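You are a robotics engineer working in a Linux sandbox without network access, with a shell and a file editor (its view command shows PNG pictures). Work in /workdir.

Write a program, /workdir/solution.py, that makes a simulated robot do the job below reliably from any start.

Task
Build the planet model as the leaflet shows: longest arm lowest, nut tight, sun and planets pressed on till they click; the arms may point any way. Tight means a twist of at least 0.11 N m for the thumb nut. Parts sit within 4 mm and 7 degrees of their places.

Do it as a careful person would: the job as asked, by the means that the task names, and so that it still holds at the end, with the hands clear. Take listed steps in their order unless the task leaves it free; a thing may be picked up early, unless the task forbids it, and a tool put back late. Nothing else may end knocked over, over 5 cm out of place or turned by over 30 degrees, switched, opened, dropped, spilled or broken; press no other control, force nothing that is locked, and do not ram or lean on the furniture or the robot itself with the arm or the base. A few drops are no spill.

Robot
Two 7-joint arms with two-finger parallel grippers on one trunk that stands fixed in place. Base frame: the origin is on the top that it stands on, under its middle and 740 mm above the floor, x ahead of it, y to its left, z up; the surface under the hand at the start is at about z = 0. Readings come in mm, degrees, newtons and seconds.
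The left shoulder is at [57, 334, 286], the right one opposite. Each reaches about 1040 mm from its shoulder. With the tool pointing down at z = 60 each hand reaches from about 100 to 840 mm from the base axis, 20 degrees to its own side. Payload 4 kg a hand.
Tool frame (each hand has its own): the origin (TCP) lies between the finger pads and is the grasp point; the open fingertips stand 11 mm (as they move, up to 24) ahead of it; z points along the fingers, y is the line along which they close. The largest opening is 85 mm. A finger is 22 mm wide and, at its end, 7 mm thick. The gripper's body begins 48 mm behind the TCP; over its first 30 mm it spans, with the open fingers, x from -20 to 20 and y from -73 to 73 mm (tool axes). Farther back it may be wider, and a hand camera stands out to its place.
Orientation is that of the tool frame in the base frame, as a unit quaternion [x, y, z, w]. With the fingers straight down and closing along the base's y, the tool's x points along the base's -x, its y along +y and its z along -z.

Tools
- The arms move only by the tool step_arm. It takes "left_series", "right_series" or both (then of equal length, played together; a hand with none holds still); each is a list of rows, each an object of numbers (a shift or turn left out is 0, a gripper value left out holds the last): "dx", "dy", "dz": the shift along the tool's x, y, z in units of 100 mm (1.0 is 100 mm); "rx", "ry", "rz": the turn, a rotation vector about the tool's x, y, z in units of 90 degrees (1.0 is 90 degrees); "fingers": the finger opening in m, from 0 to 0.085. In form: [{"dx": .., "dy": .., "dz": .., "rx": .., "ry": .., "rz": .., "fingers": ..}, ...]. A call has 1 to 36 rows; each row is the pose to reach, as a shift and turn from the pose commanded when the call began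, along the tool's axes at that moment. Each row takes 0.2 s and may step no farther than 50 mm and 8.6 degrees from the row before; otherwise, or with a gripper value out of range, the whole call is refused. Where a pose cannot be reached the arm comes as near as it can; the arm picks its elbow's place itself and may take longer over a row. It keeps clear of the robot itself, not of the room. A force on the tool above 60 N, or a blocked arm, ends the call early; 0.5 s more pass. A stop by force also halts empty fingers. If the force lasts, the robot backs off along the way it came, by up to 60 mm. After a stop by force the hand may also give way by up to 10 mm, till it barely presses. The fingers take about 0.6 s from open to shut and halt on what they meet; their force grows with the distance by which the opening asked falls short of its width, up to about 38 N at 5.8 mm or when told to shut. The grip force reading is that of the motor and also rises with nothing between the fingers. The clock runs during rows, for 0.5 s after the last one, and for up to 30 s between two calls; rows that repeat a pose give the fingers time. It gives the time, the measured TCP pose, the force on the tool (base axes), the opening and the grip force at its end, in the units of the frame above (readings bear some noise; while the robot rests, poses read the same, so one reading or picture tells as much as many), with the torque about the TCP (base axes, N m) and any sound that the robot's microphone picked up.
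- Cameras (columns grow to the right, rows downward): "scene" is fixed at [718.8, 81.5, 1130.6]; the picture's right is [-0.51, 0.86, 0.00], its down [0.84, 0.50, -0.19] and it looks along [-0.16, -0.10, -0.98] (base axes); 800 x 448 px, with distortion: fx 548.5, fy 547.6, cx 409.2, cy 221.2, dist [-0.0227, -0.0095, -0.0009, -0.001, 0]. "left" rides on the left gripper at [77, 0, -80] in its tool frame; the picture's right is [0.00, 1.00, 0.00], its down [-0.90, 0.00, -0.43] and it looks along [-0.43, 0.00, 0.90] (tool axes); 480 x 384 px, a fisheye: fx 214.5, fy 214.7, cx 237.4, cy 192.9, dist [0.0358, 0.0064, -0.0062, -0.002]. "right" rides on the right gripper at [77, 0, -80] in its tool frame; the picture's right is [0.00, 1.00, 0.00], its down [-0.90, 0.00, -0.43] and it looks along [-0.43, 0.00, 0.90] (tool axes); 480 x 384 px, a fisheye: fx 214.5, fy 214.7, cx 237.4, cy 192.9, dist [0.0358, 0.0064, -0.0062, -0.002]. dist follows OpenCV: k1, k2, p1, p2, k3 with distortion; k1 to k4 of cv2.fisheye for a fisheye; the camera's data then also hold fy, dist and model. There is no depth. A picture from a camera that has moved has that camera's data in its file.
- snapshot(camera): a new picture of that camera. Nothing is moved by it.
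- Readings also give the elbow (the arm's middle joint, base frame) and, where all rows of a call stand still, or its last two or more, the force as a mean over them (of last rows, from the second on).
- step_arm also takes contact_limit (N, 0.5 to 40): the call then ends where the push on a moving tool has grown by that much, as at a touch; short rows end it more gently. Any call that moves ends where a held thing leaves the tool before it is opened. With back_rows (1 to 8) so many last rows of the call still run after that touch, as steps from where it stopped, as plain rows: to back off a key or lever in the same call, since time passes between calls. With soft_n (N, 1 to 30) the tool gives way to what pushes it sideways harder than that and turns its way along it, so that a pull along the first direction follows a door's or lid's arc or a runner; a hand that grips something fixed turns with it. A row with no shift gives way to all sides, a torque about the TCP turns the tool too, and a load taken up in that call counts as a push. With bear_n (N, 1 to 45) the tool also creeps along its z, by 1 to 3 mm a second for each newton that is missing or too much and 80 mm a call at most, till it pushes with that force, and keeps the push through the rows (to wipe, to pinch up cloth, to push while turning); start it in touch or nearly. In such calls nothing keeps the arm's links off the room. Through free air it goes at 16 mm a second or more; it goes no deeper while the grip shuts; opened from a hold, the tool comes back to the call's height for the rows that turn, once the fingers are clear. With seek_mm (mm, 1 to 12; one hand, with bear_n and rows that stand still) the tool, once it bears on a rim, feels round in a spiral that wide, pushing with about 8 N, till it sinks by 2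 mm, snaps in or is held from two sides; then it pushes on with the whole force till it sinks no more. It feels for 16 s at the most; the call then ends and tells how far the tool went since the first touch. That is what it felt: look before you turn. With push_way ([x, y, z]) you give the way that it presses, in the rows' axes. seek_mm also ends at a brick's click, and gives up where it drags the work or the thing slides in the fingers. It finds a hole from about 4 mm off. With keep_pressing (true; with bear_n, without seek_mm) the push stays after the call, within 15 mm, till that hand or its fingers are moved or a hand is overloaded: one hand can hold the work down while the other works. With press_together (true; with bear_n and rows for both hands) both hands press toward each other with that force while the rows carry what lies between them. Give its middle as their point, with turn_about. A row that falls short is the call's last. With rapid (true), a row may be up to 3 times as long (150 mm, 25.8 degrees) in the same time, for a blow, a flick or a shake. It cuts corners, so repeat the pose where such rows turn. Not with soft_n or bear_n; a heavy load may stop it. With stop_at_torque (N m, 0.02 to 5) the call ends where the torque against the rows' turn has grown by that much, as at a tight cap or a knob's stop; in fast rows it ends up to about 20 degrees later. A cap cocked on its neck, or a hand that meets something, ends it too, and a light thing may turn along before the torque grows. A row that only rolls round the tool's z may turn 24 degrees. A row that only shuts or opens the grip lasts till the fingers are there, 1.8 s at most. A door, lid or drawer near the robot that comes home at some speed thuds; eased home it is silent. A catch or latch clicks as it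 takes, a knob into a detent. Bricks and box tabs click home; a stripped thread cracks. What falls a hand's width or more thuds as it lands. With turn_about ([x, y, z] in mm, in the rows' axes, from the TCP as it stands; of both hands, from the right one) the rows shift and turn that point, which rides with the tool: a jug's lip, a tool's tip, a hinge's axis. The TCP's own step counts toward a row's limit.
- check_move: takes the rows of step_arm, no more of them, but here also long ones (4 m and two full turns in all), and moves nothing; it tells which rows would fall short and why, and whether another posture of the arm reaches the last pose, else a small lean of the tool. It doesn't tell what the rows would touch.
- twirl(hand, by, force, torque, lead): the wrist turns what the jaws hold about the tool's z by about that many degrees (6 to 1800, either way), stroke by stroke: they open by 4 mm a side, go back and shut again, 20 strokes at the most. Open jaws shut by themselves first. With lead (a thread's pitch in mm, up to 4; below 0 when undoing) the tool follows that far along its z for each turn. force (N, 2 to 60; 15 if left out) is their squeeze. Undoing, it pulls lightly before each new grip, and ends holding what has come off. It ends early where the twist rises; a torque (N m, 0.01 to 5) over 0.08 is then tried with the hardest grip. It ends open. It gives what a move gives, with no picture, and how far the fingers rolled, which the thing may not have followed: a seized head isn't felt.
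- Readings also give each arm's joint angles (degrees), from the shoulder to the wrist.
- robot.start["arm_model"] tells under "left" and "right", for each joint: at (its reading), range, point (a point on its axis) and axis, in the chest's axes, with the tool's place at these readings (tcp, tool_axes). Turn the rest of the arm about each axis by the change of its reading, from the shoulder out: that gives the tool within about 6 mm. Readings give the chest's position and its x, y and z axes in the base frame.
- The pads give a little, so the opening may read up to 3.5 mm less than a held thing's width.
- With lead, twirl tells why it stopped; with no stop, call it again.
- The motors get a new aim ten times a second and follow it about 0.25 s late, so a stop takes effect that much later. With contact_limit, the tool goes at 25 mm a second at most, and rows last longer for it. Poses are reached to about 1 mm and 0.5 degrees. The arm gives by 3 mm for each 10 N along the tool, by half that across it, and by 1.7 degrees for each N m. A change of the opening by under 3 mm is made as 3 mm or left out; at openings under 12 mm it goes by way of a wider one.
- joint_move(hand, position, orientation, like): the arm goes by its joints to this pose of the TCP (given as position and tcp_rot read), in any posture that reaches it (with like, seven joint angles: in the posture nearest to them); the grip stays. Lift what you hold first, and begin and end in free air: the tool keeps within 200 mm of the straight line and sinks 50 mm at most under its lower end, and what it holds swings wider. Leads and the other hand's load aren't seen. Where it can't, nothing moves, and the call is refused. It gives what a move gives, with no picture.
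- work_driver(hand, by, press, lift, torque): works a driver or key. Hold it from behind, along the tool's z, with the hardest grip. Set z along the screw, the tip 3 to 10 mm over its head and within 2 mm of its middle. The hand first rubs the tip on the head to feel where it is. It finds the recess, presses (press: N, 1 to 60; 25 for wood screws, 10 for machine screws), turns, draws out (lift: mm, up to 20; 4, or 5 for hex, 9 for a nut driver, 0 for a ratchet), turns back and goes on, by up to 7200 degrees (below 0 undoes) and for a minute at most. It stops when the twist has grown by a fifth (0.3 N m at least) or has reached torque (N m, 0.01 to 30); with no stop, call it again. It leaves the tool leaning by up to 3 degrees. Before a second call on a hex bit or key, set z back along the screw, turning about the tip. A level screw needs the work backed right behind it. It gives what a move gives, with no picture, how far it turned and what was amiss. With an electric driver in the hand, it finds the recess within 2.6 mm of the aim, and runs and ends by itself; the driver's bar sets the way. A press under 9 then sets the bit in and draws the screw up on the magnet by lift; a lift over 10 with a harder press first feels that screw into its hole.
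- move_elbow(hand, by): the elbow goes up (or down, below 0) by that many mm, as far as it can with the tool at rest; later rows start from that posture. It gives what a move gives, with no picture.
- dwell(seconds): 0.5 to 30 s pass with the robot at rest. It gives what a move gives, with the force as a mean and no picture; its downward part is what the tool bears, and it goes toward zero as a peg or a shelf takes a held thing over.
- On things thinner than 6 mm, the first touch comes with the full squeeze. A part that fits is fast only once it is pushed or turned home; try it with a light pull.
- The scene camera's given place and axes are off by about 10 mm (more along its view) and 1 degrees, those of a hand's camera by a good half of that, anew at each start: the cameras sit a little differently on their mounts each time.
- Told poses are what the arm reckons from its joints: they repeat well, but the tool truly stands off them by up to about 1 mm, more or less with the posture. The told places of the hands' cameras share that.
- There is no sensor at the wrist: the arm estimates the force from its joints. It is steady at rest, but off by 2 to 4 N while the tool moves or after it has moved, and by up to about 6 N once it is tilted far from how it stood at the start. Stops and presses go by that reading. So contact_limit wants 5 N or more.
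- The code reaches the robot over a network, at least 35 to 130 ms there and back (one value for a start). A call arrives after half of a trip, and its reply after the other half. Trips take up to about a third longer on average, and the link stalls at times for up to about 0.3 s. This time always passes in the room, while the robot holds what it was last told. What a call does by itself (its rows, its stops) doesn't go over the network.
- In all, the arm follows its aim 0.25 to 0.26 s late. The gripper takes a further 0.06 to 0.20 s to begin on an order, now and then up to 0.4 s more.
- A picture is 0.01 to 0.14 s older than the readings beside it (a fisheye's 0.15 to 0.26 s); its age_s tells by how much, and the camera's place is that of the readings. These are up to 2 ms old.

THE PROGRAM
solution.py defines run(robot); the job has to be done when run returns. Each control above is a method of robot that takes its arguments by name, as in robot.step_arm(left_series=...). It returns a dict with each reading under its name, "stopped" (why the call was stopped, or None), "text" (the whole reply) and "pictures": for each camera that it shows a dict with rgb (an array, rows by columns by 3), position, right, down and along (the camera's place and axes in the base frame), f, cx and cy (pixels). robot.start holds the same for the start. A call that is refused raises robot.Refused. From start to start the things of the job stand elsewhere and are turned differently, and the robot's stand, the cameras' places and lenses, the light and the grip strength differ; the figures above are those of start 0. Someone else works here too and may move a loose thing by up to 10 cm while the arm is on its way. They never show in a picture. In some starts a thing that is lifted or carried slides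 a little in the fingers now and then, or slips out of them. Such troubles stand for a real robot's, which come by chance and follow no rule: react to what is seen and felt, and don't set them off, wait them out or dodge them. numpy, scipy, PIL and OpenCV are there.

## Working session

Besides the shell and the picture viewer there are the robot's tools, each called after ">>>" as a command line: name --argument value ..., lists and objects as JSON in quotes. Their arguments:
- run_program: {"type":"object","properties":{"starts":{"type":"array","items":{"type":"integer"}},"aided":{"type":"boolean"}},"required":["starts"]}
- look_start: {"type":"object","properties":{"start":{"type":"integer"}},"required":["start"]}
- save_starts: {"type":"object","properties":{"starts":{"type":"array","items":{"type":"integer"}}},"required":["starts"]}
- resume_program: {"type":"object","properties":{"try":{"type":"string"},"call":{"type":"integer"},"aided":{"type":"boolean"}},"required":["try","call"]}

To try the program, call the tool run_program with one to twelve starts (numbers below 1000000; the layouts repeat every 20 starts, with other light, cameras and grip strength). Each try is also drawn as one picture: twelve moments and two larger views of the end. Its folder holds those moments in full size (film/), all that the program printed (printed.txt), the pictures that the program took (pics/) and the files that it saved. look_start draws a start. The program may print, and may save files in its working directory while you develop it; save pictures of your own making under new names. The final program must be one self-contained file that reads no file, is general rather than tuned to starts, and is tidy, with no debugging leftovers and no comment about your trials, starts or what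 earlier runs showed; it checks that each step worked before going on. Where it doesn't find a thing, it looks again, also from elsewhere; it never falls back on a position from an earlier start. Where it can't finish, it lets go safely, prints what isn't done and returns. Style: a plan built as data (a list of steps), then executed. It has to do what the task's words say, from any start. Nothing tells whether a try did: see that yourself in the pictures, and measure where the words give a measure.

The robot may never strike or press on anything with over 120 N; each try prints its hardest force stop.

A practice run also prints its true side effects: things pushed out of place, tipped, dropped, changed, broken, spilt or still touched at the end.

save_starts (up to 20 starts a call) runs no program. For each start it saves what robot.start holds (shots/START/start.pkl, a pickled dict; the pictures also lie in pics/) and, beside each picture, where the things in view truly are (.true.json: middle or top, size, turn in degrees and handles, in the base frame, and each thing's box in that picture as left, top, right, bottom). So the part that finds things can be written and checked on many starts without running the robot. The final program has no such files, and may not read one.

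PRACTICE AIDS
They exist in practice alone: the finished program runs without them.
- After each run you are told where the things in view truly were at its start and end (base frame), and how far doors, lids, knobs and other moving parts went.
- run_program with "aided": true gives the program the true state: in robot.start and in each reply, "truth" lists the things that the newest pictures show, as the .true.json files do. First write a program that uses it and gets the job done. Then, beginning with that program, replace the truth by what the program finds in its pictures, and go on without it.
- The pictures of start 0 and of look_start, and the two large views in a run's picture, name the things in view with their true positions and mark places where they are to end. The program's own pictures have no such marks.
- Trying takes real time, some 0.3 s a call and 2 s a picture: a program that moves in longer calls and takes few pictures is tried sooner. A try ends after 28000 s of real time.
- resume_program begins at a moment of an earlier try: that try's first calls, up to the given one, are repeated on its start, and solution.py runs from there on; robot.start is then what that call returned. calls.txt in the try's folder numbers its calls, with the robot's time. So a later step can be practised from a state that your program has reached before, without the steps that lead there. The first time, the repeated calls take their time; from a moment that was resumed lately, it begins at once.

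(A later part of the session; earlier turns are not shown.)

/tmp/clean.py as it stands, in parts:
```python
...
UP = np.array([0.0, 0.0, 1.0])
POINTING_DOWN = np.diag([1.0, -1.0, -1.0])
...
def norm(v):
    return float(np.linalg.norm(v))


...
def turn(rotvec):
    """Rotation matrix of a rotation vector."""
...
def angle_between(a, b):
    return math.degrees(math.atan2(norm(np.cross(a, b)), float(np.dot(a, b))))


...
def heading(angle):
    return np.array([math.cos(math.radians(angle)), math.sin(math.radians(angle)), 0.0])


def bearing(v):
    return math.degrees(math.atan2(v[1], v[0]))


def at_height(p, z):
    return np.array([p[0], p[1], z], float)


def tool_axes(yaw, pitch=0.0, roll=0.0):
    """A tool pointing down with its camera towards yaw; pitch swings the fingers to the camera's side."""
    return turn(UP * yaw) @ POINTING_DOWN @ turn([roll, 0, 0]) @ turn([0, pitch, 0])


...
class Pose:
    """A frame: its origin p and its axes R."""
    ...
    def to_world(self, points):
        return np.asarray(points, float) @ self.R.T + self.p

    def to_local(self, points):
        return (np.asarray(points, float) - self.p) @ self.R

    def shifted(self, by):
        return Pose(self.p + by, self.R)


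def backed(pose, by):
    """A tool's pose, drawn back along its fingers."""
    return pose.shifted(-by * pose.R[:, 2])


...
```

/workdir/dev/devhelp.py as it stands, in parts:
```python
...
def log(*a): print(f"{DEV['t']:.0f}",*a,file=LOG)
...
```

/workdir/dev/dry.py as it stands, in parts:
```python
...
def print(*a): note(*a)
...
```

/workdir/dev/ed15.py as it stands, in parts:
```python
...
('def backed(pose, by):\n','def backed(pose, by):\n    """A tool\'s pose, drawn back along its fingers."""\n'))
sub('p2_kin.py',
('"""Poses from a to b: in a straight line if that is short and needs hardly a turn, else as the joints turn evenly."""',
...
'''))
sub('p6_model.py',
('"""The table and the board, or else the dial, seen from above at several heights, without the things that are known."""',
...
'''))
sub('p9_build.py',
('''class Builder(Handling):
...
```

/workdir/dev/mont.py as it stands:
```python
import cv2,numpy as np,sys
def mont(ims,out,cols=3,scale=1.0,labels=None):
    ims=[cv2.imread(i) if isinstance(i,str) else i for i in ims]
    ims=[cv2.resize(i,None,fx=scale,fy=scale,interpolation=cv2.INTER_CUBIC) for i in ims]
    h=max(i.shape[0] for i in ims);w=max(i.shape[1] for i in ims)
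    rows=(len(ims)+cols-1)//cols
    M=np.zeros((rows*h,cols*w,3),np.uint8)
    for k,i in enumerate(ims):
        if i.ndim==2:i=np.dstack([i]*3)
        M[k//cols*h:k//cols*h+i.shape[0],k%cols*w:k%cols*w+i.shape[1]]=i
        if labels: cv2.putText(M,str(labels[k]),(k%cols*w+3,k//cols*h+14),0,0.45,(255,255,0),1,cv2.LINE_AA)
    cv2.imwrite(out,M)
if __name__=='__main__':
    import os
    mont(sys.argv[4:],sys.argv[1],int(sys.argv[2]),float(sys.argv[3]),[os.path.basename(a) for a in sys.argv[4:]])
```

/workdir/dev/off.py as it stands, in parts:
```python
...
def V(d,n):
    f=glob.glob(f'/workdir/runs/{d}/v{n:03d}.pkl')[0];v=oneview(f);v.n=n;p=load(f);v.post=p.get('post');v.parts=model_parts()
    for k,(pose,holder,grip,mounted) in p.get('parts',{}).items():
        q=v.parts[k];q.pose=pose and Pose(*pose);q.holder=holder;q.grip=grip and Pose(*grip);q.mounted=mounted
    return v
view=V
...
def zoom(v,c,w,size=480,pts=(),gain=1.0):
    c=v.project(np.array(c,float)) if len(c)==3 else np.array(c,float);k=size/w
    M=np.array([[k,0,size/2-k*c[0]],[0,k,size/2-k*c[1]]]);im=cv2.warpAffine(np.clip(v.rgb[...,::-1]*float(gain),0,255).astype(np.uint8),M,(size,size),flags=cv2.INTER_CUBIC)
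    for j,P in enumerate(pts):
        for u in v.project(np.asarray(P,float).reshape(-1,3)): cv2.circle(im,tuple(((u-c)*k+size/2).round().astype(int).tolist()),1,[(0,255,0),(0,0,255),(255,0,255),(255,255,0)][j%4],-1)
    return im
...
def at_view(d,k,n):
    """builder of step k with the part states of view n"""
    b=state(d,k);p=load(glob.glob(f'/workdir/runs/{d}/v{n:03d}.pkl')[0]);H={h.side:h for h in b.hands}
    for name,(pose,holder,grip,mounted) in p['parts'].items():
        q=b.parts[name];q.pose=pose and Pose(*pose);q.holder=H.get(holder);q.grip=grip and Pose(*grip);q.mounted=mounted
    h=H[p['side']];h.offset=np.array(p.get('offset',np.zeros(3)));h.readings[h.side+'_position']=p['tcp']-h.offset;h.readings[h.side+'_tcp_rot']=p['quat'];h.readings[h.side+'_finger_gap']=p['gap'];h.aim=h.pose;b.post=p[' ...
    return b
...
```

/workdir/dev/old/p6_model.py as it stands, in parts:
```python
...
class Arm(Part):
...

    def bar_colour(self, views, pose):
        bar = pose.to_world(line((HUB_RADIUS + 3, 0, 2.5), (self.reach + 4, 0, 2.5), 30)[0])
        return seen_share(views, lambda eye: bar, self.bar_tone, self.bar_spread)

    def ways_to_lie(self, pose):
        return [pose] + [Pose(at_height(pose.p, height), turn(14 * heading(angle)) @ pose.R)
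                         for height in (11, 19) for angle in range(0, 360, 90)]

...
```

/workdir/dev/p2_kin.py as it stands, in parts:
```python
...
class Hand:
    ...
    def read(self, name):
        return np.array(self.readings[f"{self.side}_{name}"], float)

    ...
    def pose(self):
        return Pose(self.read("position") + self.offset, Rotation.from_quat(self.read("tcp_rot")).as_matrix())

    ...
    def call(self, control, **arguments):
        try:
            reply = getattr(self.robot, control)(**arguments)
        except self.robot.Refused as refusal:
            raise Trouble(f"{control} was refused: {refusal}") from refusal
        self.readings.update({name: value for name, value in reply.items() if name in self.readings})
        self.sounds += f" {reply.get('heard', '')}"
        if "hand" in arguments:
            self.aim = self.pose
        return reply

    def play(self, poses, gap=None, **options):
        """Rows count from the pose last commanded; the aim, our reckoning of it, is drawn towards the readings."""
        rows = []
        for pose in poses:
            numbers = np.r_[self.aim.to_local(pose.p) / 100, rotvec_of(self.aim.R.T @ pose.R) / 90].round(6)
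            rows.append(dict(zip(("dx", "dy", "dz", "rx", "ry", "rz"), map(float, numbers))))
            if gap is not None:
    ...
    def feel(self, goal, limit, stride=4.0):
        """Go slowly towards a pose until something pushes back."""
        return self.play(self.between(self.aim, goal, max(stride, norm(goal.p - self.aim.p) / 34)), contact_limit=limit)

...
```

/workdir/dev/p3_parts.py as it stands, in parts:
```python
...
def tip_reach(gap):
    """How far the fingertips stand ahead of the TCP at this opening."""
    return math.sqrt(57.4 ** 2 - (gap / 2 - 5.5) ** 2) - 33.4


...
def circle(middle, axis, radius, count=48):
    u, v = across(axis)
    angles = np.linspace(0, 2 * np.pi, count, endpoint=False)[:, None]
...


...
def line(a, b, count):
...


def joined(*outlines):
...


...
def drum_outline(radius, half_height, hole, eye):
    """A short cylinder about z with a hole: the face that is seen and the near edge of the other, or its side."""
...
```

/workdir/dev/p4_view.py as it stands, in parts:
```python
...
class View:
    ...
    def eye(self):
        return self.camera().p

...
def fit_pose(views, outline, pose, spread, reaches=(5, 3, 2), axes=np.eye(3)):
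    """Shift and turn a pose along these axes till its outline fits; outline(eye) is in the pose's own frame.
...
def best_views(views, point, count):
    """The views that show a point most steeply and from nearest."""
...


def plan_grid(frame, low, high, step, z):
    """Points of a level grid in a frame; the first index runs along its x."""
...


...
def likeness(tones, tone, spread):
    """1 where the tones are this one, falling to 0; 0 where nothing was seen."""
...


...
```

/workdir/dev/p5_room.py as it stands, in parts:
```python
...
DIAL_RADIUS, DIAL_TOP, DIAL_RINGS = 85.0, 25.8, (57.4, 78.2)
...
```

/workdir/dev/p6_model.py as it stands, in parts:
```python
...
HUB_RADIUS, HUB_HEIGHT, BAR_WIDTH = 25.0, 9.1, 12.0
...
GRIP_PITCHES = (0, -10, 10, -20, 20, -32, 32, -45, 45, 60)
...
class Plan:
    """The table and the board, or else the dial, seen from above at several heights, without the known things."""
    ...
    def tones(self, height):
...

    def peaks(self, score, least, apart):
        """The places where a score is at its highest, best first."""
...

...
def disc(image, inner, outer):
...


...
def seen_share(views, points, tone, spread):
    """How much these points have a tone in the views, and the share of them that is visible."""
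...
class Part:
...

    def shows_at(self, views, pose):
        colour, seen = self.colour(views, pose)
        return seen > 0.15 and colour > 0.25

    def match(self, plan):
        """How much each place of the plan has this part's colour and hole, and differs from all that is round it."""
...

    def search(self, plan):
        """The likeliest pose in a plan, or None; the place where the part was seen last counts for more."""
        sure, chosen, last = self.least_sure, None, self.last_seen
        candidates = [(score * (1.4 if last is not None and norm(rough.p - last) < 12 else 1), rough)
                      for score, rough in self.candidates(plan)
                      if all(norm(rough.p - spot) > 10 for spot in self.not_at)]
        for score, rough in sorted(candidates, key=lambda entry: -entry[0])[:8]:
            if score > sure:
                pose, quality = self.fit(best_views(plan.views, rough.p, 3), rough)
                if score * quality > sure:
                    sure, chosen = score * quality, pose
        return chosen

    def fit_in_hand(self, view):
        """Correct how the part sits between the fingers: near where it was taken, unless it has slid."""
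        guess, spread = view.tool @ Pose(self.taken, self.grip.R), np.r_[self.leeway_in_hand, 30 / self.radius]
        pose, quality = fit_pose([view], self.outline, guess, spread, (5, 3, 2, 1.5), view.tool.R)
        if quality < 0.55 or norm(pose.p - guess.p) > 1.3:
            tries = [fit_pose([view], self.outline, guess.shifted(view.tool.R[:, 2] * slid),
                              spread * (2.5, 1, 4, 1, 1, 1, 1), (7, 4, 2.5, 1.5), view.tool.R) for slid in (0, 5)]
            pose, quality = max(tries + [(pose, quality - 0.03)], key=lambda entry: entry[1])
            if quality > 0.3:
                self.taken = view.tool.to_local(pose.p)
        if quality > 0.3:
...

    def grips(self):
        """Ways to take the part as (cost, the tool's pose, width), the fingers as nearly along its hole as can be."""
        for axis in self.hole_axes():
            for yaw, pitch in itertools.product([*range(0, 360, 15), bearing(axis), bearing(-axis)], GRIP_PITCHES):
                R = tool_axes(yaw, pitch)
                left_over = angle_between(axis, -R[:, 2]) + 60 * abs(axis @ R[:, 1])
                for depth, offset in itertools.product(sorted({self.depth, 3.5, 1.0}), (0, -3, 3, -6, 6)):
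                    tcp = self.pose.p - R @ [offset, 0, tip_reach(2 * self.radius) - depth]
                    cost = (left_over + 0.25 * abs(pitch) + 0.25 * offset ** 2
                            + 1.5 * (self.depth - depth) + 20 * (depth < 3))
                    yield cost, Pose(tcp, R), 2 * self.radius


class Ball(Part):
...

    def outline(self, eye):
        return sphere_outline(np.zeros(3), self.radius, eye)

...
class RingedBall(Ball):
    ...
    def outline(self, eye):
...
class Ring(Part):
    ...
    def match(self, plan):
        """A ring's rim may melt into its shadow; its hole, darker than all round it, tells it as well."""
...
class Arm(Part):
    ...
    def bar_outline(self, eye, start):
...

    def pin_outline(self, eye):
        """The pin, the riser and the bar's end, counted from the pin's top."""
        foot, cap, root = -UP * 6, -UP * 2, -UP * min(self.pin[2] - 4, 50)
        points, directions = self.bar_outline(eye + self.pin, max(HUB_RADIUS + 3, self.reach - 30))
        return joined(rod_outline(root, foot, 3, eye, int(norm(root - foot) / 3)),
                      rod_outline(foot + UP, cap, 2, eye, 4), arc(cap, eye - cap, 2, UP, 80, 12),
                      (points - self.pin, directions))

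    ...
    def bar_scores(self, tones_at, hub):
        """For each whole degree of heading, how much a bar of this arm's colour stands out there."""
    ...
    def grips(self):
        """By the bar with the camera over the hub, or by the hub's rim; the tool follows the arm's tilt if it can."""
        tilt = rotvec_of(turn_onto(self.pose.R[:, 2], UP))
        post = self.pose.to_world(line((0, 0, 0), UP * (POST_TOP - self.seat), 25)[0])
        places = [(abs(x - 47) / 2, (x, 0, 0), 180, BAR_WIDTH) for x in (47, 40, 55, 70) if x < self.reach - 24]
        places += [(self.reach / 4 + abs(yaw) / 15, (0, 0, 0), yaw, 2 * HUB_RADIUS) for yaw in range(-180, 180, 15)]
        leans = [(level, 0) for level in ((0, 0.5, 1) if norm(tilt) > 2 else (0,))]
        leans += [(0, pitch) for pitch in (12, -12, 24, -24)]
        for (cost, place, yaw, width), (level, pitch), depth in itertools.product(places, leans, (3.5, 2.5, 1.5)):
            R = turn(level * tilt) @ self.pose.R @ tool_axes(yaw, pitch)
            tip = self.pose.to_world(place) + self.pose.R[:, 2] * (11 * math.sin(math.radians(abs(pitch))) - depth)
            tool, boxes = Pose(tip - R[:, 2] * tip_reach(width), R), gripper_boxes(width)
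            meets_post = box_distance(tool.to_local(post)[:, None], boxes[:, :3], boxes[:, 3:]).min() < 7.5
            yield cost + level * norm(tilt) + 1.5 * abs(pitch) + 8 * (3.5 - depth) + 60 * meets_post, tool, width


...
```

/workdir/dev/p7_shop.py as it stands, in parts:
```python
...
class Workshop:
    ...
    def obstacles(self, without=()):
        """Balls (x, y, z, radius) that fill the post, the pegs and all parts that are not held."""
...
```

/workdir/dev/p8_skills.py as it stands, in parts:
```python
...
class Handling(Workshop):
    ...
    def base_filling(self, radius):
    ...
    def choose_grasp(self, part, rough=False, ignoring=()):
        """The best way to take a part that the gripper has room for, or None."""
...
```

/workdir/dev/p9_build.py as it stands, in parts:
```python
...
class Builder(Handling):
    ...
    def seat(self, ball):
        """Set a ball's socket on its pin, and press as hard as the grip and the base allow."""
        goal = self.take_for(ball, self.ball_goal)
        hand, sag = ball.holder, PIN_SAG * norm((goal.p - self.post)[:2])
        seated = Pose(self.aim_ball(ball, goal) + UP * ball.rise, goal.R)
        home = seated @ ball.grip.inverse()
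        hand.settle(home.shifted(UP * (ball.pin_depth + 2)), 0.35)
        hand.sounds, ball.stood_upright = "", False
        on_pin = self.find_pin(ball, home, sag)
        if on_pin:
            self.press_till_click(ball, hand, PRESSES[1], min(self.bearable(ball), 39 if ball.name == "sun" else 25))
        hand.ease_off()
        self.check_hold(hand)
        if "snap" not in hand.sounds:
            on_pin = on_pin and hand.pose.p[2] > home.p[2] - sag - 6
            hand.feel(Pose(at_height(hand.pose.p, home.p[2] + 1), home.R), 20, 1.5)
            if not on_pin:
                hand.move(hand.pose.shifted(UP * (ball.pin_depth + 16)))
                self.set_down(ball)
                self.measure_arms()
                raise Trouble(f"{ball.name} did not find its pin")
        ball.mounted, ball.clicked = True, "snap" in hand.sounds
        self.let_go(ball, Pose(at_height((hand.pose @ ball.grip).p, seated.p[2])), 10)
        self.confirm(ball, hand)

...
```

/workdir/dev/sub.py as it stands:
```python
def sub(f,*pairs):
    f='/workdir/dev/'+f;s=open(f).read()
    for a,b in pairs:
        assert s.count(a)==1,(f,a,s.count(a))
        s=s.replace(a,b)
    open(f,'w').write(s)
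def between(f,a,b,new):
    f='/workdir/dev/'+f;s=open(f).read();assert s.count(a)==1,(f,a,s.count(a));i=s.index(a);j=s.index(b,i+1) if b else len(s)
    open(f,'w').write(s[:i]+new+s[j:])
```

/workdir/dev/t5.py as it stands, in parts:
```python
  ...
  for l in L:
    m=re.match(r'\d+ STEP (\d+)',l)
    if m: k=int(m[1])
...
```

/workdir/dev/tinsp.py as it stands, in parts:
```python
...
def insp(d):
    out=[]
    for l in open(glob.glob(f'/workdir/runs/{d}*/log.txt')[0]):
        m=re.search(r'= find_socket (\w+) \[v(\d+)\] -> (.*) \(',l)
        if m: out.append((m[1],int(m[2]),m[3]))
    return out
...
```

```bash
cd /workdir/dev; cat > ed16.py <<'E'
from sub import *
sub('p2_kin.py',
('''                self.aim = self.pose
''','''                self.aim = self.pose

    def relax_at(self, goal):
        """Close in on a pose by the readings; after a press the pose last commanded is not known well."""
        for attempt in range(5):
            self.aim = self.pose
            if not attempt or norm(goal.p - self.aim.p) > 0.7:
                self.feel(goal, 20, 1.5)
'''))
sub('p9_build.py',
('''            hand.feel(Pose(at_height(hand.pose.p, home.p[2] + 1), home.R), 20, 1.5)
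''','''            hand.relax_at(home.shifted(UP * 1.5))  # an arm that is still bent would flick its loose planet off
'''))
sub('p6_model.py',
('''            yield cost + level * norm(tilt) + 1.5 * abs(pitch) + 8 * (3.5 - depth) + 60 * meets_post, tool, width
''','''            bite = depth - width / 2 * abs(R[:, 1] @ self.pose.R[:, 2])  # how deep the shallower finger reaches
            if bite > -1:
                yield cost + level * norm(tilt) + 1.5 * abs(pitch) + 8 * (3.5 - bite) + 60 * meets_post, tool, width
'''))
E
python3 ed16.py; cat > /tmp/a.py <<'E'
exec(open('/workdir/dev/off.py').read())
b=at_view('037_start124',7,85);p=b.parts['Mercury arm'];p.poor_grips=[]
for h in b.hands: print(h.side,h.pose.p)
g=b.choose_grasp(p);R=g.pose.R
print(g.cost,g.hand.side,g.pose.p,R[:,2],bearing(R[:,0]),'misroll',90-angle_between(R[:,1],p.pose.R[:,2]))
E
python3 /tmp/a.py; grep -h "= choose_grasp .* arm" ../runs/03[57]*/log.txt | awk '{print $7}' | tr -d '[' | sort -n | tail -8; grep -H "= locate .* arm" ../runs/03[57]*/log.txt | grep -v "tilt[0-4]@" | sed 's/.*runs.//; s/log.txt//' | cut -c1-130
```

```text
left [478.9         80.2        149.10067969]
right [655.1        -59.1         74.11296034]
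36.484690807778804 right [658.73824943 -62.27005899  30.99052024] [-0.12513474  0.15155938 -0.98049531] -140.78528077496662 misroll 0.0
87.52
89.30
90.90
91.04
93.05
93.26
93.44
93.94
035_start120/:588   = locate  Mercury arm -> [v80 v81] <[656.5 -93.7  11.5] tilt14@-1 x@75> (1.0s)
035_start121/:265   = locate  Uranus arm -> [v38 v39] <[307.6 -61.1  17.4] tilt9@147 x@-132> (0.7s)
035_start123/:217   = locate  Neptune arm -> [v32 v33] <[445.5 316.5  16.4] tilt6@-165 x@-76> (0.9s)
035_start128/:353   = locate  Jupiter arm -> [v59 v60] <[ 519.3 -145.    15.4] tilt5@126 x@-34> (1.4s)
035_start128/:497   = locate  Earth arm -> [v81 v82] <[379.6 120.   19.8] tilt6@93 x@92> (1.4s)
035_start128/:563   = locate  Venus arm -> [v87 v88] <[329.9 288.8  12.2] tilt10@-180 x@-138> (1.4s)
035_start129/:576   = locate  Mercury arm -> [v77 v78] <[636.3 -71.9  12.2] tilt17@-46 x@-134> (0.8s)
035_start131/:410   = locate  Venus arm -> [v64 v65] <[319.2 333.8  11.1] tilt8@-170 x@-176> (2.3s)
035_start134/:602   = locate  Mercury arm -> [v78 v79] <[ 427.8 -287.2   11.6] tilt15@-49 x@138> (1.0s)
035_start138/:192   = locate  Neptune arm -> [v28 v29] <[ 322.5 -280.5   12.4] tilt13@-173 x@-89> (1.3s)
035_start138/:568   = locate  Mercury arm -> [v75 v76] <[ 652.7 -144.4   12.7] tilt13@-4 x@-92> (1.2s)
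035_start138/:593   = locate  Mercury arm -> [v78 v79] <[ 667.9 -145.     9.7] tilt8@-20 x@20> (0.6s)
037_start122/:415   = locate  Jupiter arm -> [v56 v57] <[ 562.8 -164.9   18.8] tilt13@66 x@-6> (1.0s)
037_start122/:461   = locate  Mars arm -> [v62 v63] <[ 605.9 -470.2    6.4] tilt5@-94 x@55> (0.5s)
037_start124/:777   = locate  Mercury arm -> [v83 v84] <[656.5 -59.2  12. ] tilt16@-3 x@-109> (1.1s)
037_start126/:611   = locate  Venus arm -> [v74 v75] <[602.5 370.9   9.8] tilt10@140 x@-61> (0.7s)
037_start126/:654   = locate  Mercury arm -> [v80 v81] <[618.9 -88.7  11.7] tilt13@-49 x@-79> (1.2s)
037_start127/:224   = locate  Neptune arm -> [v32 v33] <[579.7 114.2  16.5] tilt7@-66 x@23> (0.6s)
037_start127/:526   = locate  Mercury arm -> [v74 v75] <[ 543.3 -165.9   13.1] tilt18@-46 x@53> (0.8s)
037_start132/:339   = locate  Jupiter arm -> [v51 v52] <[ 657.3 -204.    11.1] tilt16@0 x@-157> (0.7s)
037_start132/:510   = locate  Mercury arm -> [v75 v76] <[653.  -65.7  12.6] tilt16@-1 x@170> (0.8s)
037_start133/:392   = locate  Earth arm -> [v62 v63] <[334.6  44.2  11.9] tilt15@179 x@91> (0.6s)
037_start135/:242   = locate  Neptune arm -> [v36 v37] <[479.  237.9  17. ] tilt8@-48 x@-127> (0.7s)
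037_start139/:226   = locate  Neptune arm -> [v32 v33] <[502.9  90.2  15.3] tilt6@66 x@179> (0.7s)
```

```bash
cd /workdir/dev; cat > /tmp/a.py <<'E'
exec(open('/workdir/dev/off.py').read())
import re
for f in sorted(glob.glob('/workdir/runs/03[357]*/log.txt')):
    d=f.split('/')[-2];L=open(f).read().split('\n')
    for i,l in enumerate(L):
        m=re.match(r'\d+ STEP (\d+)',l)
        if m: k=int(m[1])
        m=re.search(r'= locate +(\w+ arm) -> \[.*v(\d+)\] <.*tilt(\d+)@',l)
        if m and int(m[3])>=5:
            try: b=at_view(d,k,int(m[2])+1)
            except Exception as e: print(d,e);continue
            p=b.parts[m[1]];p.poor_grips=[];g=b.choose_grasp(p)
            old=re.search(r'-> (.*) \(',L[i+1])
            if not g: print(d,m[1],'NONE',old and old[1]);continue
            R=g.pose.R;c=p.pose.to_local(g.pose.p+R[:,2]*tip_reach(g.width))
            print(d[4:],m[1][:4],'t'+m[3],'%.0f'%g.cost,g.hand.side[0],'w%d'%g.width,'mis%.0f'%(90-angle_between(R[:,1],p.pose.R[:,2])),'ang%.0f'%angle_between(R[:,2],-p.pose.R[:,2]),'tip%.1f'%c[2],'x@%.0f'%bearing(R[:,0]),'| was',old and re.sub(r'<\[.*\]','',old[1]))
E
python3 /tmp/a.py
```

```text
start102 Mars t5 15 r w12 mis0 ang0 tip-2.5 x@-125 | was [15.55 right  
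start104 Merc t16 35 r w50 mis0 ang12 tip-1.2 x@-131 | was [36.69 right  
start106 Venu t11 16 l w50 mis0 ang0 tip-3.5 x@-61 | was [16.85 left  
start106 Merc t12 14 r w50 mis0 ang0 tip-3.5 x@45 | was [14.34 right  
start107 Uran t8 11 l w12 mis-4 ang4 tip-3.5 x@176 | was [8.26 left  
start107 Merc t18 17 r w50 mis0 ang0 tip-3.5 x@104 | was [18.25 right  
start112 Jupi t15 7 r w12 mis0 ang0 tip-3.5 x@23 | was [8.70 right  
start112 Merc t17 34 r w50 mis0 ang12 tip-1.2 x@170 | was [29.34 right  
start113 Eart t15 29 l w12 mis8 ang8 tip-2.5 x@-89 | was [22.53 left  
start118 Nept t12 13 l w12 mis0 ang0 tip-3.5 x@91 | was [13.83 left  
start118 Merc t12 33 r w50 mis0 ang12 tip-1.2 x@66 | was [22.15 right  
start118 Merc t11 37 l w50 mis0 ang12 tip-1.2 x@-64 | was [29.61 left  
start120 Merc t14 34 r w50 mis0 ang12 tip-1.2 x@58 | was [24.21 right  
start121 Uran t9 5 r w12 mis0 ang0 tip-3.5 x@48 | was [5.37 right  
start123 Nept t6 5 l w12 mis0 ang0 tip-3.5 x@104 | was [5.03 left  
start128 Jupi t5 4 r w12 mis0 ang0 tip-3.5 x@146 | was [3.75 right  
start128 Eart t6 11 l w12 mis0 ang0 tip-3.5 x@-88 | was [37.00 left  
start128 Venu t10 23 r w50 mis0 ang0 tip-3.5 x@-138 | was [23.22 right  
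start129 Merc t17 28 r w50 mis0 ang0 tip-2.5 x@-90 | was [22.11 right  
start131 Venu t8 44 r w50 mis0 ang12 tip-1.2 x@125 | was [49.59 right  
start134 Merc t15 12 r w50 mis0 ang0 tip-3.5 x@138 | was [12.08 right  
start138 Nept t13 14 l w12 mis0 ang0 tip-3.5 x@91 | was [16.74 left  
start138 Merc t13 34 r w50 mis0 ang12 tip-1.2 x@-110 | was [24.41 right  
start138 Merc t8 16 r w50 mis0 ang0 tip-3.5 x@20 | was [20.95 right  
start122 Jupi t13 12 r w12 mis0 ang0 tip-2.5 x@174 | was [9.71 right  
start122 Mars t5 15 r w12 mis0 ang0 tip-2.5 x@-125 | was [15.55 right  
start124 Merc t16 36 r w50 mis0 ang12 tip-1.2 x@-141 | was [30.93 right  
start126 Venu t10 17 l w50 mis0 ang0 tip-3.5 x@-61 | was [16.94 left  
start126 Merc t13 12 r w50 mis0 ang0 tip-3.5 x@-79 | was [12.88 right  
start127 Nept t7 3 l w12 mis0 ang0 tip-3.5 x@-157 | was [3.12 left  
start127 Merc t18 17 r w50 mis-0 ang0 tip-3.5 x@97 | was [18.11 right  
start132 Jupi t16 7 r w12 mis0 ang0 tip-3.5 x@23 | was [9.02 right  
start132 Merc t16 34 r w50 mis0 ang12 tip-1.2 x@170 | was [28.52 right  
start133 Eart t15 21 l w12 mis8 ang8 tip-3.5 x@-89 | was [14.54 left  
start135 Nept t8 2 l w12 mis0 ang0 tip-3.5 x@53 | was [2.20 left  
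start139 Nept t6 2 l w12 mis0 ang0 tip-3.5 x@-1 | was [2.27 left  
```

```bash
cd /workdir/dev; cat > ed17.py <<'E'
from sub import *
between('p6_model.py','''    def fit(self, views, pose):
        """A shadow on the wood''','''    def bar_scores(''','''    def pin_shows(self, views, pose):
        """How well the views show brass where the pin would be."""
        near_pin = plan_grid(pose @ Pose(self.pin), (-3, -3), (4, 4), 1, -2).reshape(-1, 3)
        return np.mean([np.sort(likeness(view.tones(near_pin), self.tone, (0.7, 0.12, 0.25)))[-5:] for view in views])

    def fit(self, views, pose):
        """A shadow on the wood may pass for a short bar, but it has no brass pin on it."""
        pose, quality = super().fit(views, pose)
        return pose, quality * (0.6 + 0.4 * self.pin_shows(views, pose) if self.reach < 2 * HUB_RADIUS else 1.0)

    def whole_outline(self, eye):
        points, directions = self.pin_outline(eye - self.pin)
        return joined(self.outline(eye), (points + self.pin, directions))

    def colours_fit(self, views, pose):
        """How well the views show the colours of the hub, the bar and the riser where these would be."""
        hub = circle(np.zeros(3), UP, HUB_RADIUS - 4, 16)[0]
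        bar = line((HUB_RADIUS + 3, 0, 0), (self.reach + 4, 0, 0), 12)[0]
        riser = line((self.reach, 0, 3), self.pin - UP * 6, 8)[0]
        paint = [(hub, self.tone, (0.9, 0.15, 0.25)), *((points, self.bar_tone, self.bar_spread) for points in (bar, riser))]
        return math.prod(0.1 + seen_share(views, lambda eye: pose.to_world(points), *colour)[0] for points, *colour in paint)

    def search_on_edge(self, plan):
        """An arm that has tipped stands on its hub's rim and on the end of its bar."""
        slope, sure, chosen = turn([0, math.degrees(math.atan2(HUB_RADIUS - 6, self.reach + 5)), 0]), 0.0, None
        for score, spot in plan.peaks(likeness(plan.tones(24), self.tone, (0.9, 0.15, 0.25)), 0.5, HUB_RADIUS)[:3]:
            views = best_views(plan.views, spot, 3)
            guesses = [Pose(spot + UP * HUB_RADIUS, turn(UP * angle) @ slope @ turn([roll, 0, 0]))
                       for angle in range(0, 360, 4) for roll in (90, -90)]
            for guess in sorted(guesses, key=lambda pose: -self.colours_fit(views, pose))[:6]:
                pose = fit_pose(views, self.outline, guess, (6, 6, 3, 10, 10, 10), (9, 6, 4, 2.5))[0]
                pose, quality = fit_pose(views, self.whole_outline, pose, self.leeway, (4, 2.5, 1.5))
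                print(self.name, round(score,2), spot, guess.R[:, 0].round(2), guess.R[:, 2].round(2), '%.2f'%self.colours_fit(views, guess), pose.p.round(), pose.R[:, 0].round(2), pose.R[:, 2].round(2), '%.2f %.2f %.2f'%(quality, self.colours_fit(views, pose), self.pin_shows(views, pose)))
                if quality > sure:
                    sure, chosen = quality, pose
        return chosen

''')
E
python3 ed17.py; cat > /tmp/a.py <<'E'
exec(open('/workdir/dev/off.py').read())
d='037_start124';ims=[]
for ns in ((86,87),(88,89)):
    b=at_view(d,7,ns[1]);p=b.parts['Mercury arm'];p.pose=None;vs=[V(d,n) for n in ns];t0=time.time()
    plan=Plan(vs,b.room,np.concatenate([b.obstacles(),b.base_filling(DIAL_RADIUS)]),np.array([656,-59,12.]),170)
    P=p.search_on_edge(plan);print(time.time()-t0)
    for v in vs: ims.append(zoom(v,[668,-62,20],200 if v.n<88 else 110,330,[P.to_world(p.whole_outline(P.to_local(v.eye))[0])] if P else [],1.3))
cv2.imwrite('/tmp/m.png',np.hstack(ims))
E
python3 /tmp/a.py
```

```text
Mercury arm 0.98 [663. -67.   0.] [-0.34 -0.84 -0.42] [ 0.93 -0.37  0.  ] 0.51 [663. -68.  23.] [-0.36 -0.83 -0.42] [ 0.93 -0.32 -0.17] 0.30 0.42 0.37
Mercury arm 0.98 [663. -67.   0.] [-0.28 -0.86 -0.42] [ 0.95 -0.31  0.  ] 0.47 [659. -67.  28.] [-0.21 -0.8  -0.56] [ 0.98 -0.2  -0.08] 0.29 0.31 0.32
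Mercury arm 0.98 [663. -67.   0.] [-0.22 -0.88 -0.42] [ 0.97 -0.24  0.  ] 0.46 [659. -69.  29.] [-0.2  -0.79 -0.58] [ 0.98 -0.19 -0.09] 0.28 0.32 0.31
Mercury arm 0.98 [663. -67.   0.] [-0.4  -0.82 -0.42] [ 0.9  -0.44  0.  ] 0.46 [662. -66.  24.] [-0.44 -0.86 -0.27] [ 0.89 -0.39 -0.23] 0.29 0.13 0.24
Mercury arm 0.98 [663. -67.   0.] [-0.09 -0.9  -0.42] [-0.99  0.1   0.  ] 0.38 [660. -68.  21.] [-0.11 -0.85 -0.51] [-0.99  0.06  0.12] 0.27 0.25 0.00
Mercury arm 0.98 [663. -67.   0.] [ 0.51 -0.75 -0.42] [0.83 0.56 0.  ] 0.36 [663. -68.  25.] [ 0.43 -0.81 -0.41] [0.89 0.46 0.02] 0.20 0.33 0.30
0.45571112632751465
Mercury arm 0.98 [664.5 -70.    0. ] [-0.22 -0.88 -0.42] [ 0.97 -0.24  0.  ] 0.65 [666. -74.  27.] [-0.29 -0.75 -0.59] [ 0.92 -0.38  0.03] 0.46 0.61 0.28
Mercury arm 0.98 [664.5 -70.    0. ] [-0.28 -0.86 -0.42] [ 0.95 -0.31  0.  ] 0.63 [664. -71.  30.] [-0.38 -0.82 -0.42] [ 0.92 -0.39 -0.07] 0.41 0.36 0.26
Mercury arm 0.98 [664.5 -70.    0. ] [-0.16 -0.89 -0.42] [ 0.98 -0.17  0.  ] 0.62 [667. -72.  27.] [-0.31 -0.79 -0.53] [ 0.92 -0.38  0.04] 0.46 0.65 0.32
Mercury arm 0.98 [664.5 -70.    0. ] [-0.09 -0.9  -0.42] [ 0.99 -0.1   0.  ] 0.57 [659. -73.  22.] [-0.13 -0.87 -0.47] [ 0.99 -0.16  0.03] 0.46 0.38 0.27
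Mercury arm 0.98 [664.5 -70.    0. ] [-0.34 -0.84 -0.42] [ 0.93 -0.37  0.  ] 0.54 [664. -71.  29.] [-0.38 -0.84 -0.39] [ 0.92 -0.37 -0.11] 0.39 0.32 0.24
Mercury arm 0.98 [664.5 -70.    0. ] [-0.03 -0.91 -0.42] [ 1.   -0.03  0.  ] 0.53 [656. -73.  20.] [-0.06 -0.93 -0.35] [ 1.   -0.03 -0.09] 0.52 0.29 0.27
0.36760854721069336
```

```bash
cd /workdir/dev; cat > ed18.py <<'E'
from sub import *
between('p6_model.py','''    def search_on_edge(self, plan):''','''    def bar_scores(''','''    def search_on_edge(self, plan):
        """An arm that has tipped stands on its hub's rim and on the end of its bar."""
        slope, sure, chosen = turn([0, math.degrees(math.atan2(HUB_RADIUS - 6, self.reach + 5)), 0]), 0.0, None
        for score, spot in plan.peaks(disc(likeness(plan.tones(24), self.tone, (0.9, 0.15, 0.25)), 0, 20), 0.25, HUB_RADIUS)[:3]:
            views = best_views(plan.views, spot, 3)
            guesses = [Pose(hub + UP * HUB_RADIUS, turn(UP * angle) @ slope @ turn([roll, 0, 0]))
                       for hub in [spot, *circle(spot, UP, 6, 6)[0]] for angle in range(0, 360, 4) for roll in (90, -90)]
            for guess in sorted(guesses, key=lambda pose: -self.colours_fit(views, pose))[:20]:
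                pose = fit_pose(views, self.outline, guess, (6, 6, 3, 10, 10, 10), (9, 6, 4, 2.5))[0]
                pose, quality = fit_pose(views, self.whole_outline, pose, self.leeway, (4, 2.5, 1.5))
                if quality > sure:
                    print(self.name, round(score,2), spot, guess.R[:, 0].round(2), guess.R[:, 2].round(2), '%.2f'%self.colours_fit(views, guess), pose.p.round(), pose.R[:, 0].round(2), pose.R[:, 2].round(2), '%.2f %.2f %.2f'%(quality, self.colours_fit(views, pose), self.pin_shows(views, pose)))
                    sure, chosen = quality, pose
        return chosen

''')
E
python3 ed18.py; python3 /tmp/a.py
```

```text
Mercury arm 0.61 [672.  -59.5   0. ] [-0.16 -0.89 -0.42] [ 0.98 -0.17  0.  ] 0.77 [672. -58.  24.] [-0.3  -0.88 -0.38] [ 0.94 -0.33  0.02] 0.42 0.52 0.26
Mercury arm 0.61 [672.  -59.5   0. ] [-0.16 -0.89 -0.42] [ 0.98 -0.17  0.  ] 0.75 [671. -58.  24.] [-0.29 -0.81 -0.51] [ 0.94 -0.33 -0.  ] 0.47 0.32 0.29
Mercury arm 0.61 [672.  -59.5   0. ] [-0.09 -0.9  -0.42] [ 0.99 -0.1   0.  ] 0.71 [671. -58.  24.] [-0.29 -0.81 -0.51] [ 0.94 -0.34 -0.  ] 0.47 0.34 0.28
2.381520986557007
Mercury arm 0.64 [670.5 -59.5   0. ] [-0.28 -0.86 -0.42] [-0.95  0.31  0.  ] 0.92 [673. -59.  24.] [-0.19 -0.69 -0.7 ] [-0.95  0.32 -0.06] 0.52 0.17 0.32
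4.920395851135254
```

View /tmp/m.png

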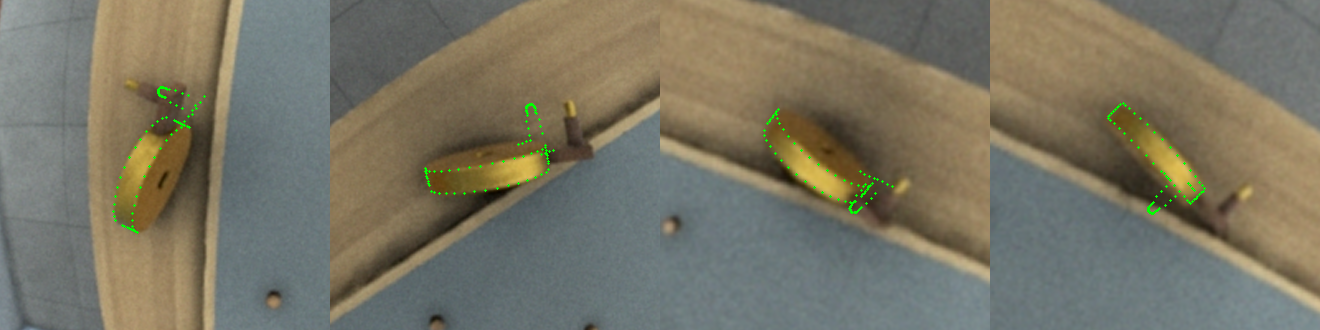

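```bash
cd /workdir/dev; cat > ed19.py <<'E'
from sub import *
between('p6_model.py','''    def colours_fit(self, views, pose):''','''    def bar_scores(''','''    def hub_outline(self, eye):
        return drum_outline(HUB_RADIUS - 0.25, self.half_height - 0.3, self.hole, eye)

    def search_on_edge(self, plan):
        """An arm that has tipped stands on its hub's rim: fit the hub, then try the bar all round it, both ways up."""
        brass = disc(likeness(plan.tones(24), self.tone, (0.9, 0.15, 0.25)), 0, 20)
        sure, chosen = 0.0, None
        for _, spot in plan.peaks(brass, 0.25, HUB_RADIUS)[:3]:
            views = best_views(plan.views, spot, 3)
            hubs = [fit_pose(views, self.hub_outline, Pose(spot + UP * HUB_RADIUS, turn(90 * heading(angle))),
                             (6, 6, 2, 6, 6, 12), (9, 6, 4, 2.5)) for angle in range(0, 180, 15)]
            hub = max(hubs, key=lambda fit: fit[1])[0]
            guesses = [Pose(hub.p, hub.R @ flip @ turn(UP * spin)) for flip in (np.eye(3), POINTING_DOWN) for spin in range(0, 360, 2)]
            guesses = [pose for pose in guesses if 0 < pose.to_world([self.reach, 0, 0])[2] < 60]
            for guess in sorted(guesses, key=lambda pose: -self.bar_colour(views, pose)[0] - self.pin_shows(views, pose))[:8]:
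                pose, quality = fit_pose(views, self.whole_outline, guess, self.leeway, (6, 4, 2.5, 1.5))
                print(self.name, '%.2f'%max(q for _, q in hubs), pose.p.round(), pose.R[:, 0].round(2), pose.R[:, 2].round(2), '%.2f %.2f %.2f'%(quality, self.bar_colour(views, pose)[0], self.pin_shows(views, pose)))
                quality *= self.pin_shows(views, pose)
                if quality > sure:
                    sure, chosen = quality, pose
        return chosen

''')
sub('p6_model.py',('''    def shows_at(self, views, pose):
        bar = pose.to_world(line((HUB_RADIUS + 3, 0, 2.5), (self.reach + 4, 0, 2.5), 30)[0])
        colour, seen = seen_share(views, lambda eye: bar, self.bar_tone, self.bar_spread)
''','''    def bar_colour(self, views, pose):
        bar = pose.to_world(line((HUB_RADIUS + 3, 0, 2.5), (self.reach + 4, 0, 2.5), 30)[0])
        return seen_share(views, lambda eye: bar, self.bar_tone, self.bar_spread)

    def shows_at(self, views, pose):
        colour, seen = self.bar_colour(views, pose)
'''))
E
python3 ed19.py; python3 /tmp/a.py
```

```text
Mercury arm 0.68 [671. -58.  24.] [-0.3  -0.86  0.41] [ 0.95 -0.33  0.  ] 0.66 0.95 1.00
Mercury arm 0.68 [671. -58.  24.] [-0.3  -0.86  0.4 ] [ 0.94 -0.33  0.  ] 0.65 0.95 1.00
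Mercury arm 0.68 [672. -58.  24.] [-0.31 -0.87  0.4 ] [ 0.94 -0.33  0.01] 0.65 0.94 1.00
Mercury arm 0.68 [671. -58.  24.] [-0.29 -0.82  0.5 ] [ 0.94 -0.34  0.  ] 0.55 0.99 0.99
Mercury arm 0.68 [672. -58.  24.] [-0.31 -0.87  0.38] [ 0.94 -0.33  0.01] 0.63 0.95 1.00
Mercury arm 0.68 [672. -58.  24.] [-0.31 -0.87  0.37] [ 0.94 -0.33  0.02] 0.62 0.94 1.00
Mercury arm 0.68 [672. -58.  24.] [-0.32 -0.87  0.37] [ 0.94 -0.33  0.02] 0.60 0.95 1.00
Mercury arm 0.68 [672. -58.  24.] [-0.32 -0.88  0.36] [ 0.94 -0.34  0.02] 0.59 0.95 1.00
Mercury arm 0.26 [694.  54.  27.] [-0.99 -0.04 -0.16] [ 0.04 -1.    0.06] 0.26 0.80 0.26
Mercury arm 0.26 [694.  55.  26.] [-0.97 -0.02 -0.23] [-0.  -1.   0.1] 0.27 0.80 0.24
Mercury arm 0.26 [694.  56.  25.] [-0.54  0.02  0.84] [-0.03  1.   -0.05] 0.22 0.80 0.32
Mercury arm 0.26 [694.  57.  25.] [-0.76 -0.01 -0.65] [-0.03  1.    0.02] 0.25 0.71 0.33
Mercury arm 0.26 [694.  57.  25.] [-0.5  -0.02  0.86] [ 0.04 -1.   -0.  ] 0.26 0.85 0.31
Mercury arm 0.26 [694.  55.  25.] [-0.53  0.02  0.85] [-0.04  1.   -0.05] 0.23 0.80 0.32
Mercury arm 0.26 [694.  54.  26.] [-0.95 -0.05 -0.31] [ 0.02 -1.    0.09] 0.24 0.86 0.30
Mercury arm 0.26 [694.  57.  25.] [-0.75  0.01 -0.66] [-0.02  1.    0.04] 0.25 0.73 0.32
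0.8963487148284912
Mercury arm 0.72 [669. -57.  23.] [-0.33 -0.89  0.32] [ 0.91 -0.39 -0.14] 0.61 0.99 0.75
Mercury arm 0.72 [668. -57.  23.] [-0.33 -0.88  0.33] [ 0.91 -0.39 -0.14] 0.60 0.99 0.78
Mercury arm 0.72 [668. -57.  23.] [-0.33 -0.88  0.34] [ 0.91 -0.39 -0.14] 0.61 0.99 0.78
Mercury arm 0.72 [669. -57.  23.] [-0.33 -0.89  0.32] [ 0.91 -0.39 -0.14] 0.61 0.99 0.77
Mercury arm 0.72 [669. -57.  23.] [-0.34 -0.89  0.31] [ 0.91 -0.39 -0.14] 0.63 0.99 0.73
Mercury arm 0.72 [668. -57.  23.] [-0.32 -0.88  0.35] [ 0.91 -0.39 -0.14] 0.60 0.99 0.80
Mercury arm 0.72 [668. -57.  23.] [-0.33 -0.88  0.35] [ 0.91 -0.39 -0.14] 0.59 0.99 0.77
Mercury arm 0.72 [668. -57.  23.] [-0.31 -0.88  0.37] [ 0.91 -0.39 -0.15] 0.60 0.99 0.83
Mercury arm 0.22 [692.  93.  23.] [-0.73 -0.02 -0.68] [-0.11 -0.98  0.15] 0.23 0.78 0.36
Mercury arm 0.22 [692.  93.  23.] [-0.73 -0.04 -0.68] [-0.1  -0.98  0.16] 0.23 0.78 0.34
Mercury arm 0.22 [692.  93.  26.] [-0.99  0.09 -0.09] [ 0.1   1.   -0.02] 0.28 0.78 0.29
Mercury arm 0.22 [692.  93.  23.] [-0.74 -0.02 -0.68] [-0.1  -0.98  0.15] 0.22 0.79 0.36
Mercury arm 0.22 [692.  93.  26.] [-0.99  0.09 -0.1 ] [ 0.09  1.   -0.02] 0.27 0.79 0.29
Mercury arm 0.22 [693.  93.  25.] [-0.83 -0.02 -0.56] [ 0.08  0.98 -0.16] 0.22 0.68 0.32
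Mercury arm 0.22 [692.  92.  27.] [-0.99  0.09 -0.1 ] [ 0.09  1.   -0.02] 0.24 0.75 0.32
Mercury arm 0.22 [692.  93.  25.] [-0.99  0.09 -0.05] [ 0.09  1.   -0.04] 0.27 0.74 0.27
Mercury arm 0.23 [698.  52.  25.] [-0.65 -0.06  0.76] [ 0.23 -0.97  0.11] 0.21 0.77 0.33
Mercury arm 0.23 [698.  51.  25.] [-0.68 -0.09  0.73] [ 0.24 -0.96  0.11] 0.21 0.70 0.36
Mercury arm 0.23 [698.  51.  25.] [-0.62 -0.02  0.78] [ 0.21 -0.97  0.14] 0.19 0.75 0.32
Mercury arm 0.23 [698.  51.  25.] [-0.69 -0.09  0.72] [ 0.24 -0.96  0.11] 0.21 0.69 0.37
Mercury arm 0.23 [698.  51.  26.] [-0.85 -0.1   0.52] [ 0.2  -0.97  0.14] 0.23 0.65 0.28
Mercury arm 0.23 [698.  50.  27.] [-0.83 -0.11  0.54] [ 0.2  -0.97  0.11] 0.23 0.72 0.28
Mercury arm 0.23 [698.  50.  30.] [-0.9  -0.07  0.42] [ 0.16 -0.97  0.2 ] 0.24 0.64 0.27
Mercury arm 0.23 [698.  51.  29.] [-0.9  -0.07  0.43] [ 0.17 -0.97  0.2 ] 0.24 0.61 0.27
1.6441802978515625
```

```bash
cd /workdir/dev; cat > ed20.py <<'E'
from sub import *
between('p6_model.py','''    def whole_outline(self, eye):''','''    def bar_scores(''','''    def search(self, plan):
        return super().search(plan) or self.search_on_edge(plan)

    def search_on_edge(self, plan):
        """An arm that has tipped stands on its hub's rim: fit the hub, then try the bar all round it, both ways up."""
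        brass, sure, chosen = disc(likeness(plan.tones(24), self.tone, (0.9, 0.15, 0.25)), 0, 20), 0.3, None
        spins = [flip @ turn(UP * angle) for flip in (np.eye(3), POINTING_DOWN) for angle in range(0, 360, 2)]

        def paint(pose):
            return self.bar_colour(views, pose)[0] * self.pin_shows(views, pose)

        for _, spot in plan.peaks(brass, 0.25, HUB_RADIUS)[:3]:
            views = best_views(plan.views, spot, 3)
            hubs = [fit_pose(views, self.hub_outline, Pose(spot + UP * HUB_RADIUS, turn(90 * heading(angle))),
                             (6, 6, 2, 6, 6, 12), (9, 6, 4, 2.5)) for angle in range(0, 180, 15)]
            hub = max(hubs, key=lambda fit: fit[1])[0]
            for guess in sorted((Pose(hub.p, hub.R @ spin) for spin in spins), key=paint)[-6:]:
                pose, quality = fit_pose(views, self.whole_outline, guess, self.leeway, (6, 4, 2.5, 1.5))
                if quality * paint(pose) > sure:
                    sure, chosen = quality * paint(pose), pose
        return chosen

''')
between('p6_model.py','''    def outline(self, eye):
        return joined(drum_outline(HUB_RADIUS''','''    def pin_outline''','''    def hub_outline(self, eye):
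        return drum_outline(HUB_RADIUS - 0.25, self.half_height - 0.3, self.hole, eye)

    def outline(self, eye):
        return joined(self.hub_outline(eye), self.bar_outline(eye, HUB_RADIUS + 3))

''')
sub('p6_model.py',('''    def bar_colour(self, views, pose):
''','''    def whole_outline(self, eye):
        points, directions = self.pin_outline(eye - self.pin)
        return joined(self.outline(eye), (points + self.pin, directions))

    def colour(self, views, pose):
        hub = circle(pose.p, pose.R[:, 2], 0.55 * HUB_RADIUS, 16)[0]
        return seen_share(views, lambda eye: hub, self.tone, self.spread)

    def bar_colour(self, views, pose):
'''),
('''    def grips(self):
        """By the bar with the camera over the hub, or by the hub's rim; the tool follows the arm's tilt if it can."""
''','''    def grips(self):
        return self.flat_grips() if self.pose.R[2, 2] > 0.6 else self.edge_grips()

    def edge_grips(self):
        """By the hub's two faces, near its top."""
        for side, pitch in itertools.product((90, -90), GRIP_PITCHES):
            R = tool_axes(bearing(self.pose.R[:, 2]) + side, pitch)
            yield abs(pitch) / 2, backed(Pose(self.pose.p, R), tip_reach(HUB_HEIGHT) + 8), HUB_HEIGHT

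    def flat_grips(self):
        """By the bar with the camera over the hub, or by the hub's rim; the tool follows the arm's tilt if it can."""
'''))
E
python3 ed20.py; sed -i 's/P=p.search_on_edge(plan);print(time.time()-t0)/P=p.search(plan);print(time.time()-t0,P.p,P.R);p.pose=P;p.poor_grips=[];g=b.choose_grasp(p);print(g and (g.cost,g.pose.p,g.pose.R))/' /tmp/a.py; python3 /tmp/a.py; cat e9.py; grep -n "PRINT the fingers shut" -A3 ../runs/037_start124/log.txt | cut -c1-100
```

```text
0.9309437274932861 [671.27999055 -58.28900853  24.01470994] [[-0.2978345  -0.13157708  0.94550626]
 [-0.86311435 -0.38602808 -0.32560089]
 [ 0.40783358 -0.9130552   0.00140641]]
(np.float64(8.299313848613883), array([671.27999055, -58.28900853,  56.00684791]), array([[-0.32560121, -0.94550719,  0.        ],
       [-0.94550719,  0.32560121,  0.        ],
       [ 0.        ,  0.        , -1.        ]]))
1.623426914215088 [668.40537655 -56.74044958  22.8366458 ] [[-0.32201061 -0.26039439  0.91022191]
 [-0.87921343 -0.2743308  -0.38952068]
 [ 0.3511309  -0.92570912 -0.14060481]]
(np.float64(7.053120233811439), array([668.40537655, -56.74044958,  54.82878377]), array([[ 0.39342908,  0.91935497,  0.        ],
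       [ 0.91935497, -0.39342908,  0.        ],
       [ 0.        ,  0.        , -1.        ]]))
def resume(robot):
    DEV['t0']=robot.start['t'];DEV['c0']=1270
    b=load_state(robot,'/workdir/runs/035_start125/state16.pkl')
    for h in b.hands: h.readings.update({n:v for n,v in robot.start.items() if n in h.readings})
    for h in b.hands: h.aim=h.pose
    s=b.parts['Saturn'];s.mounted=True;s.pose=b.place_of(s)
    for words,action,names in PLAN[17:19]:
        if not carry_out(b,action,names): print('not done',words);break
```

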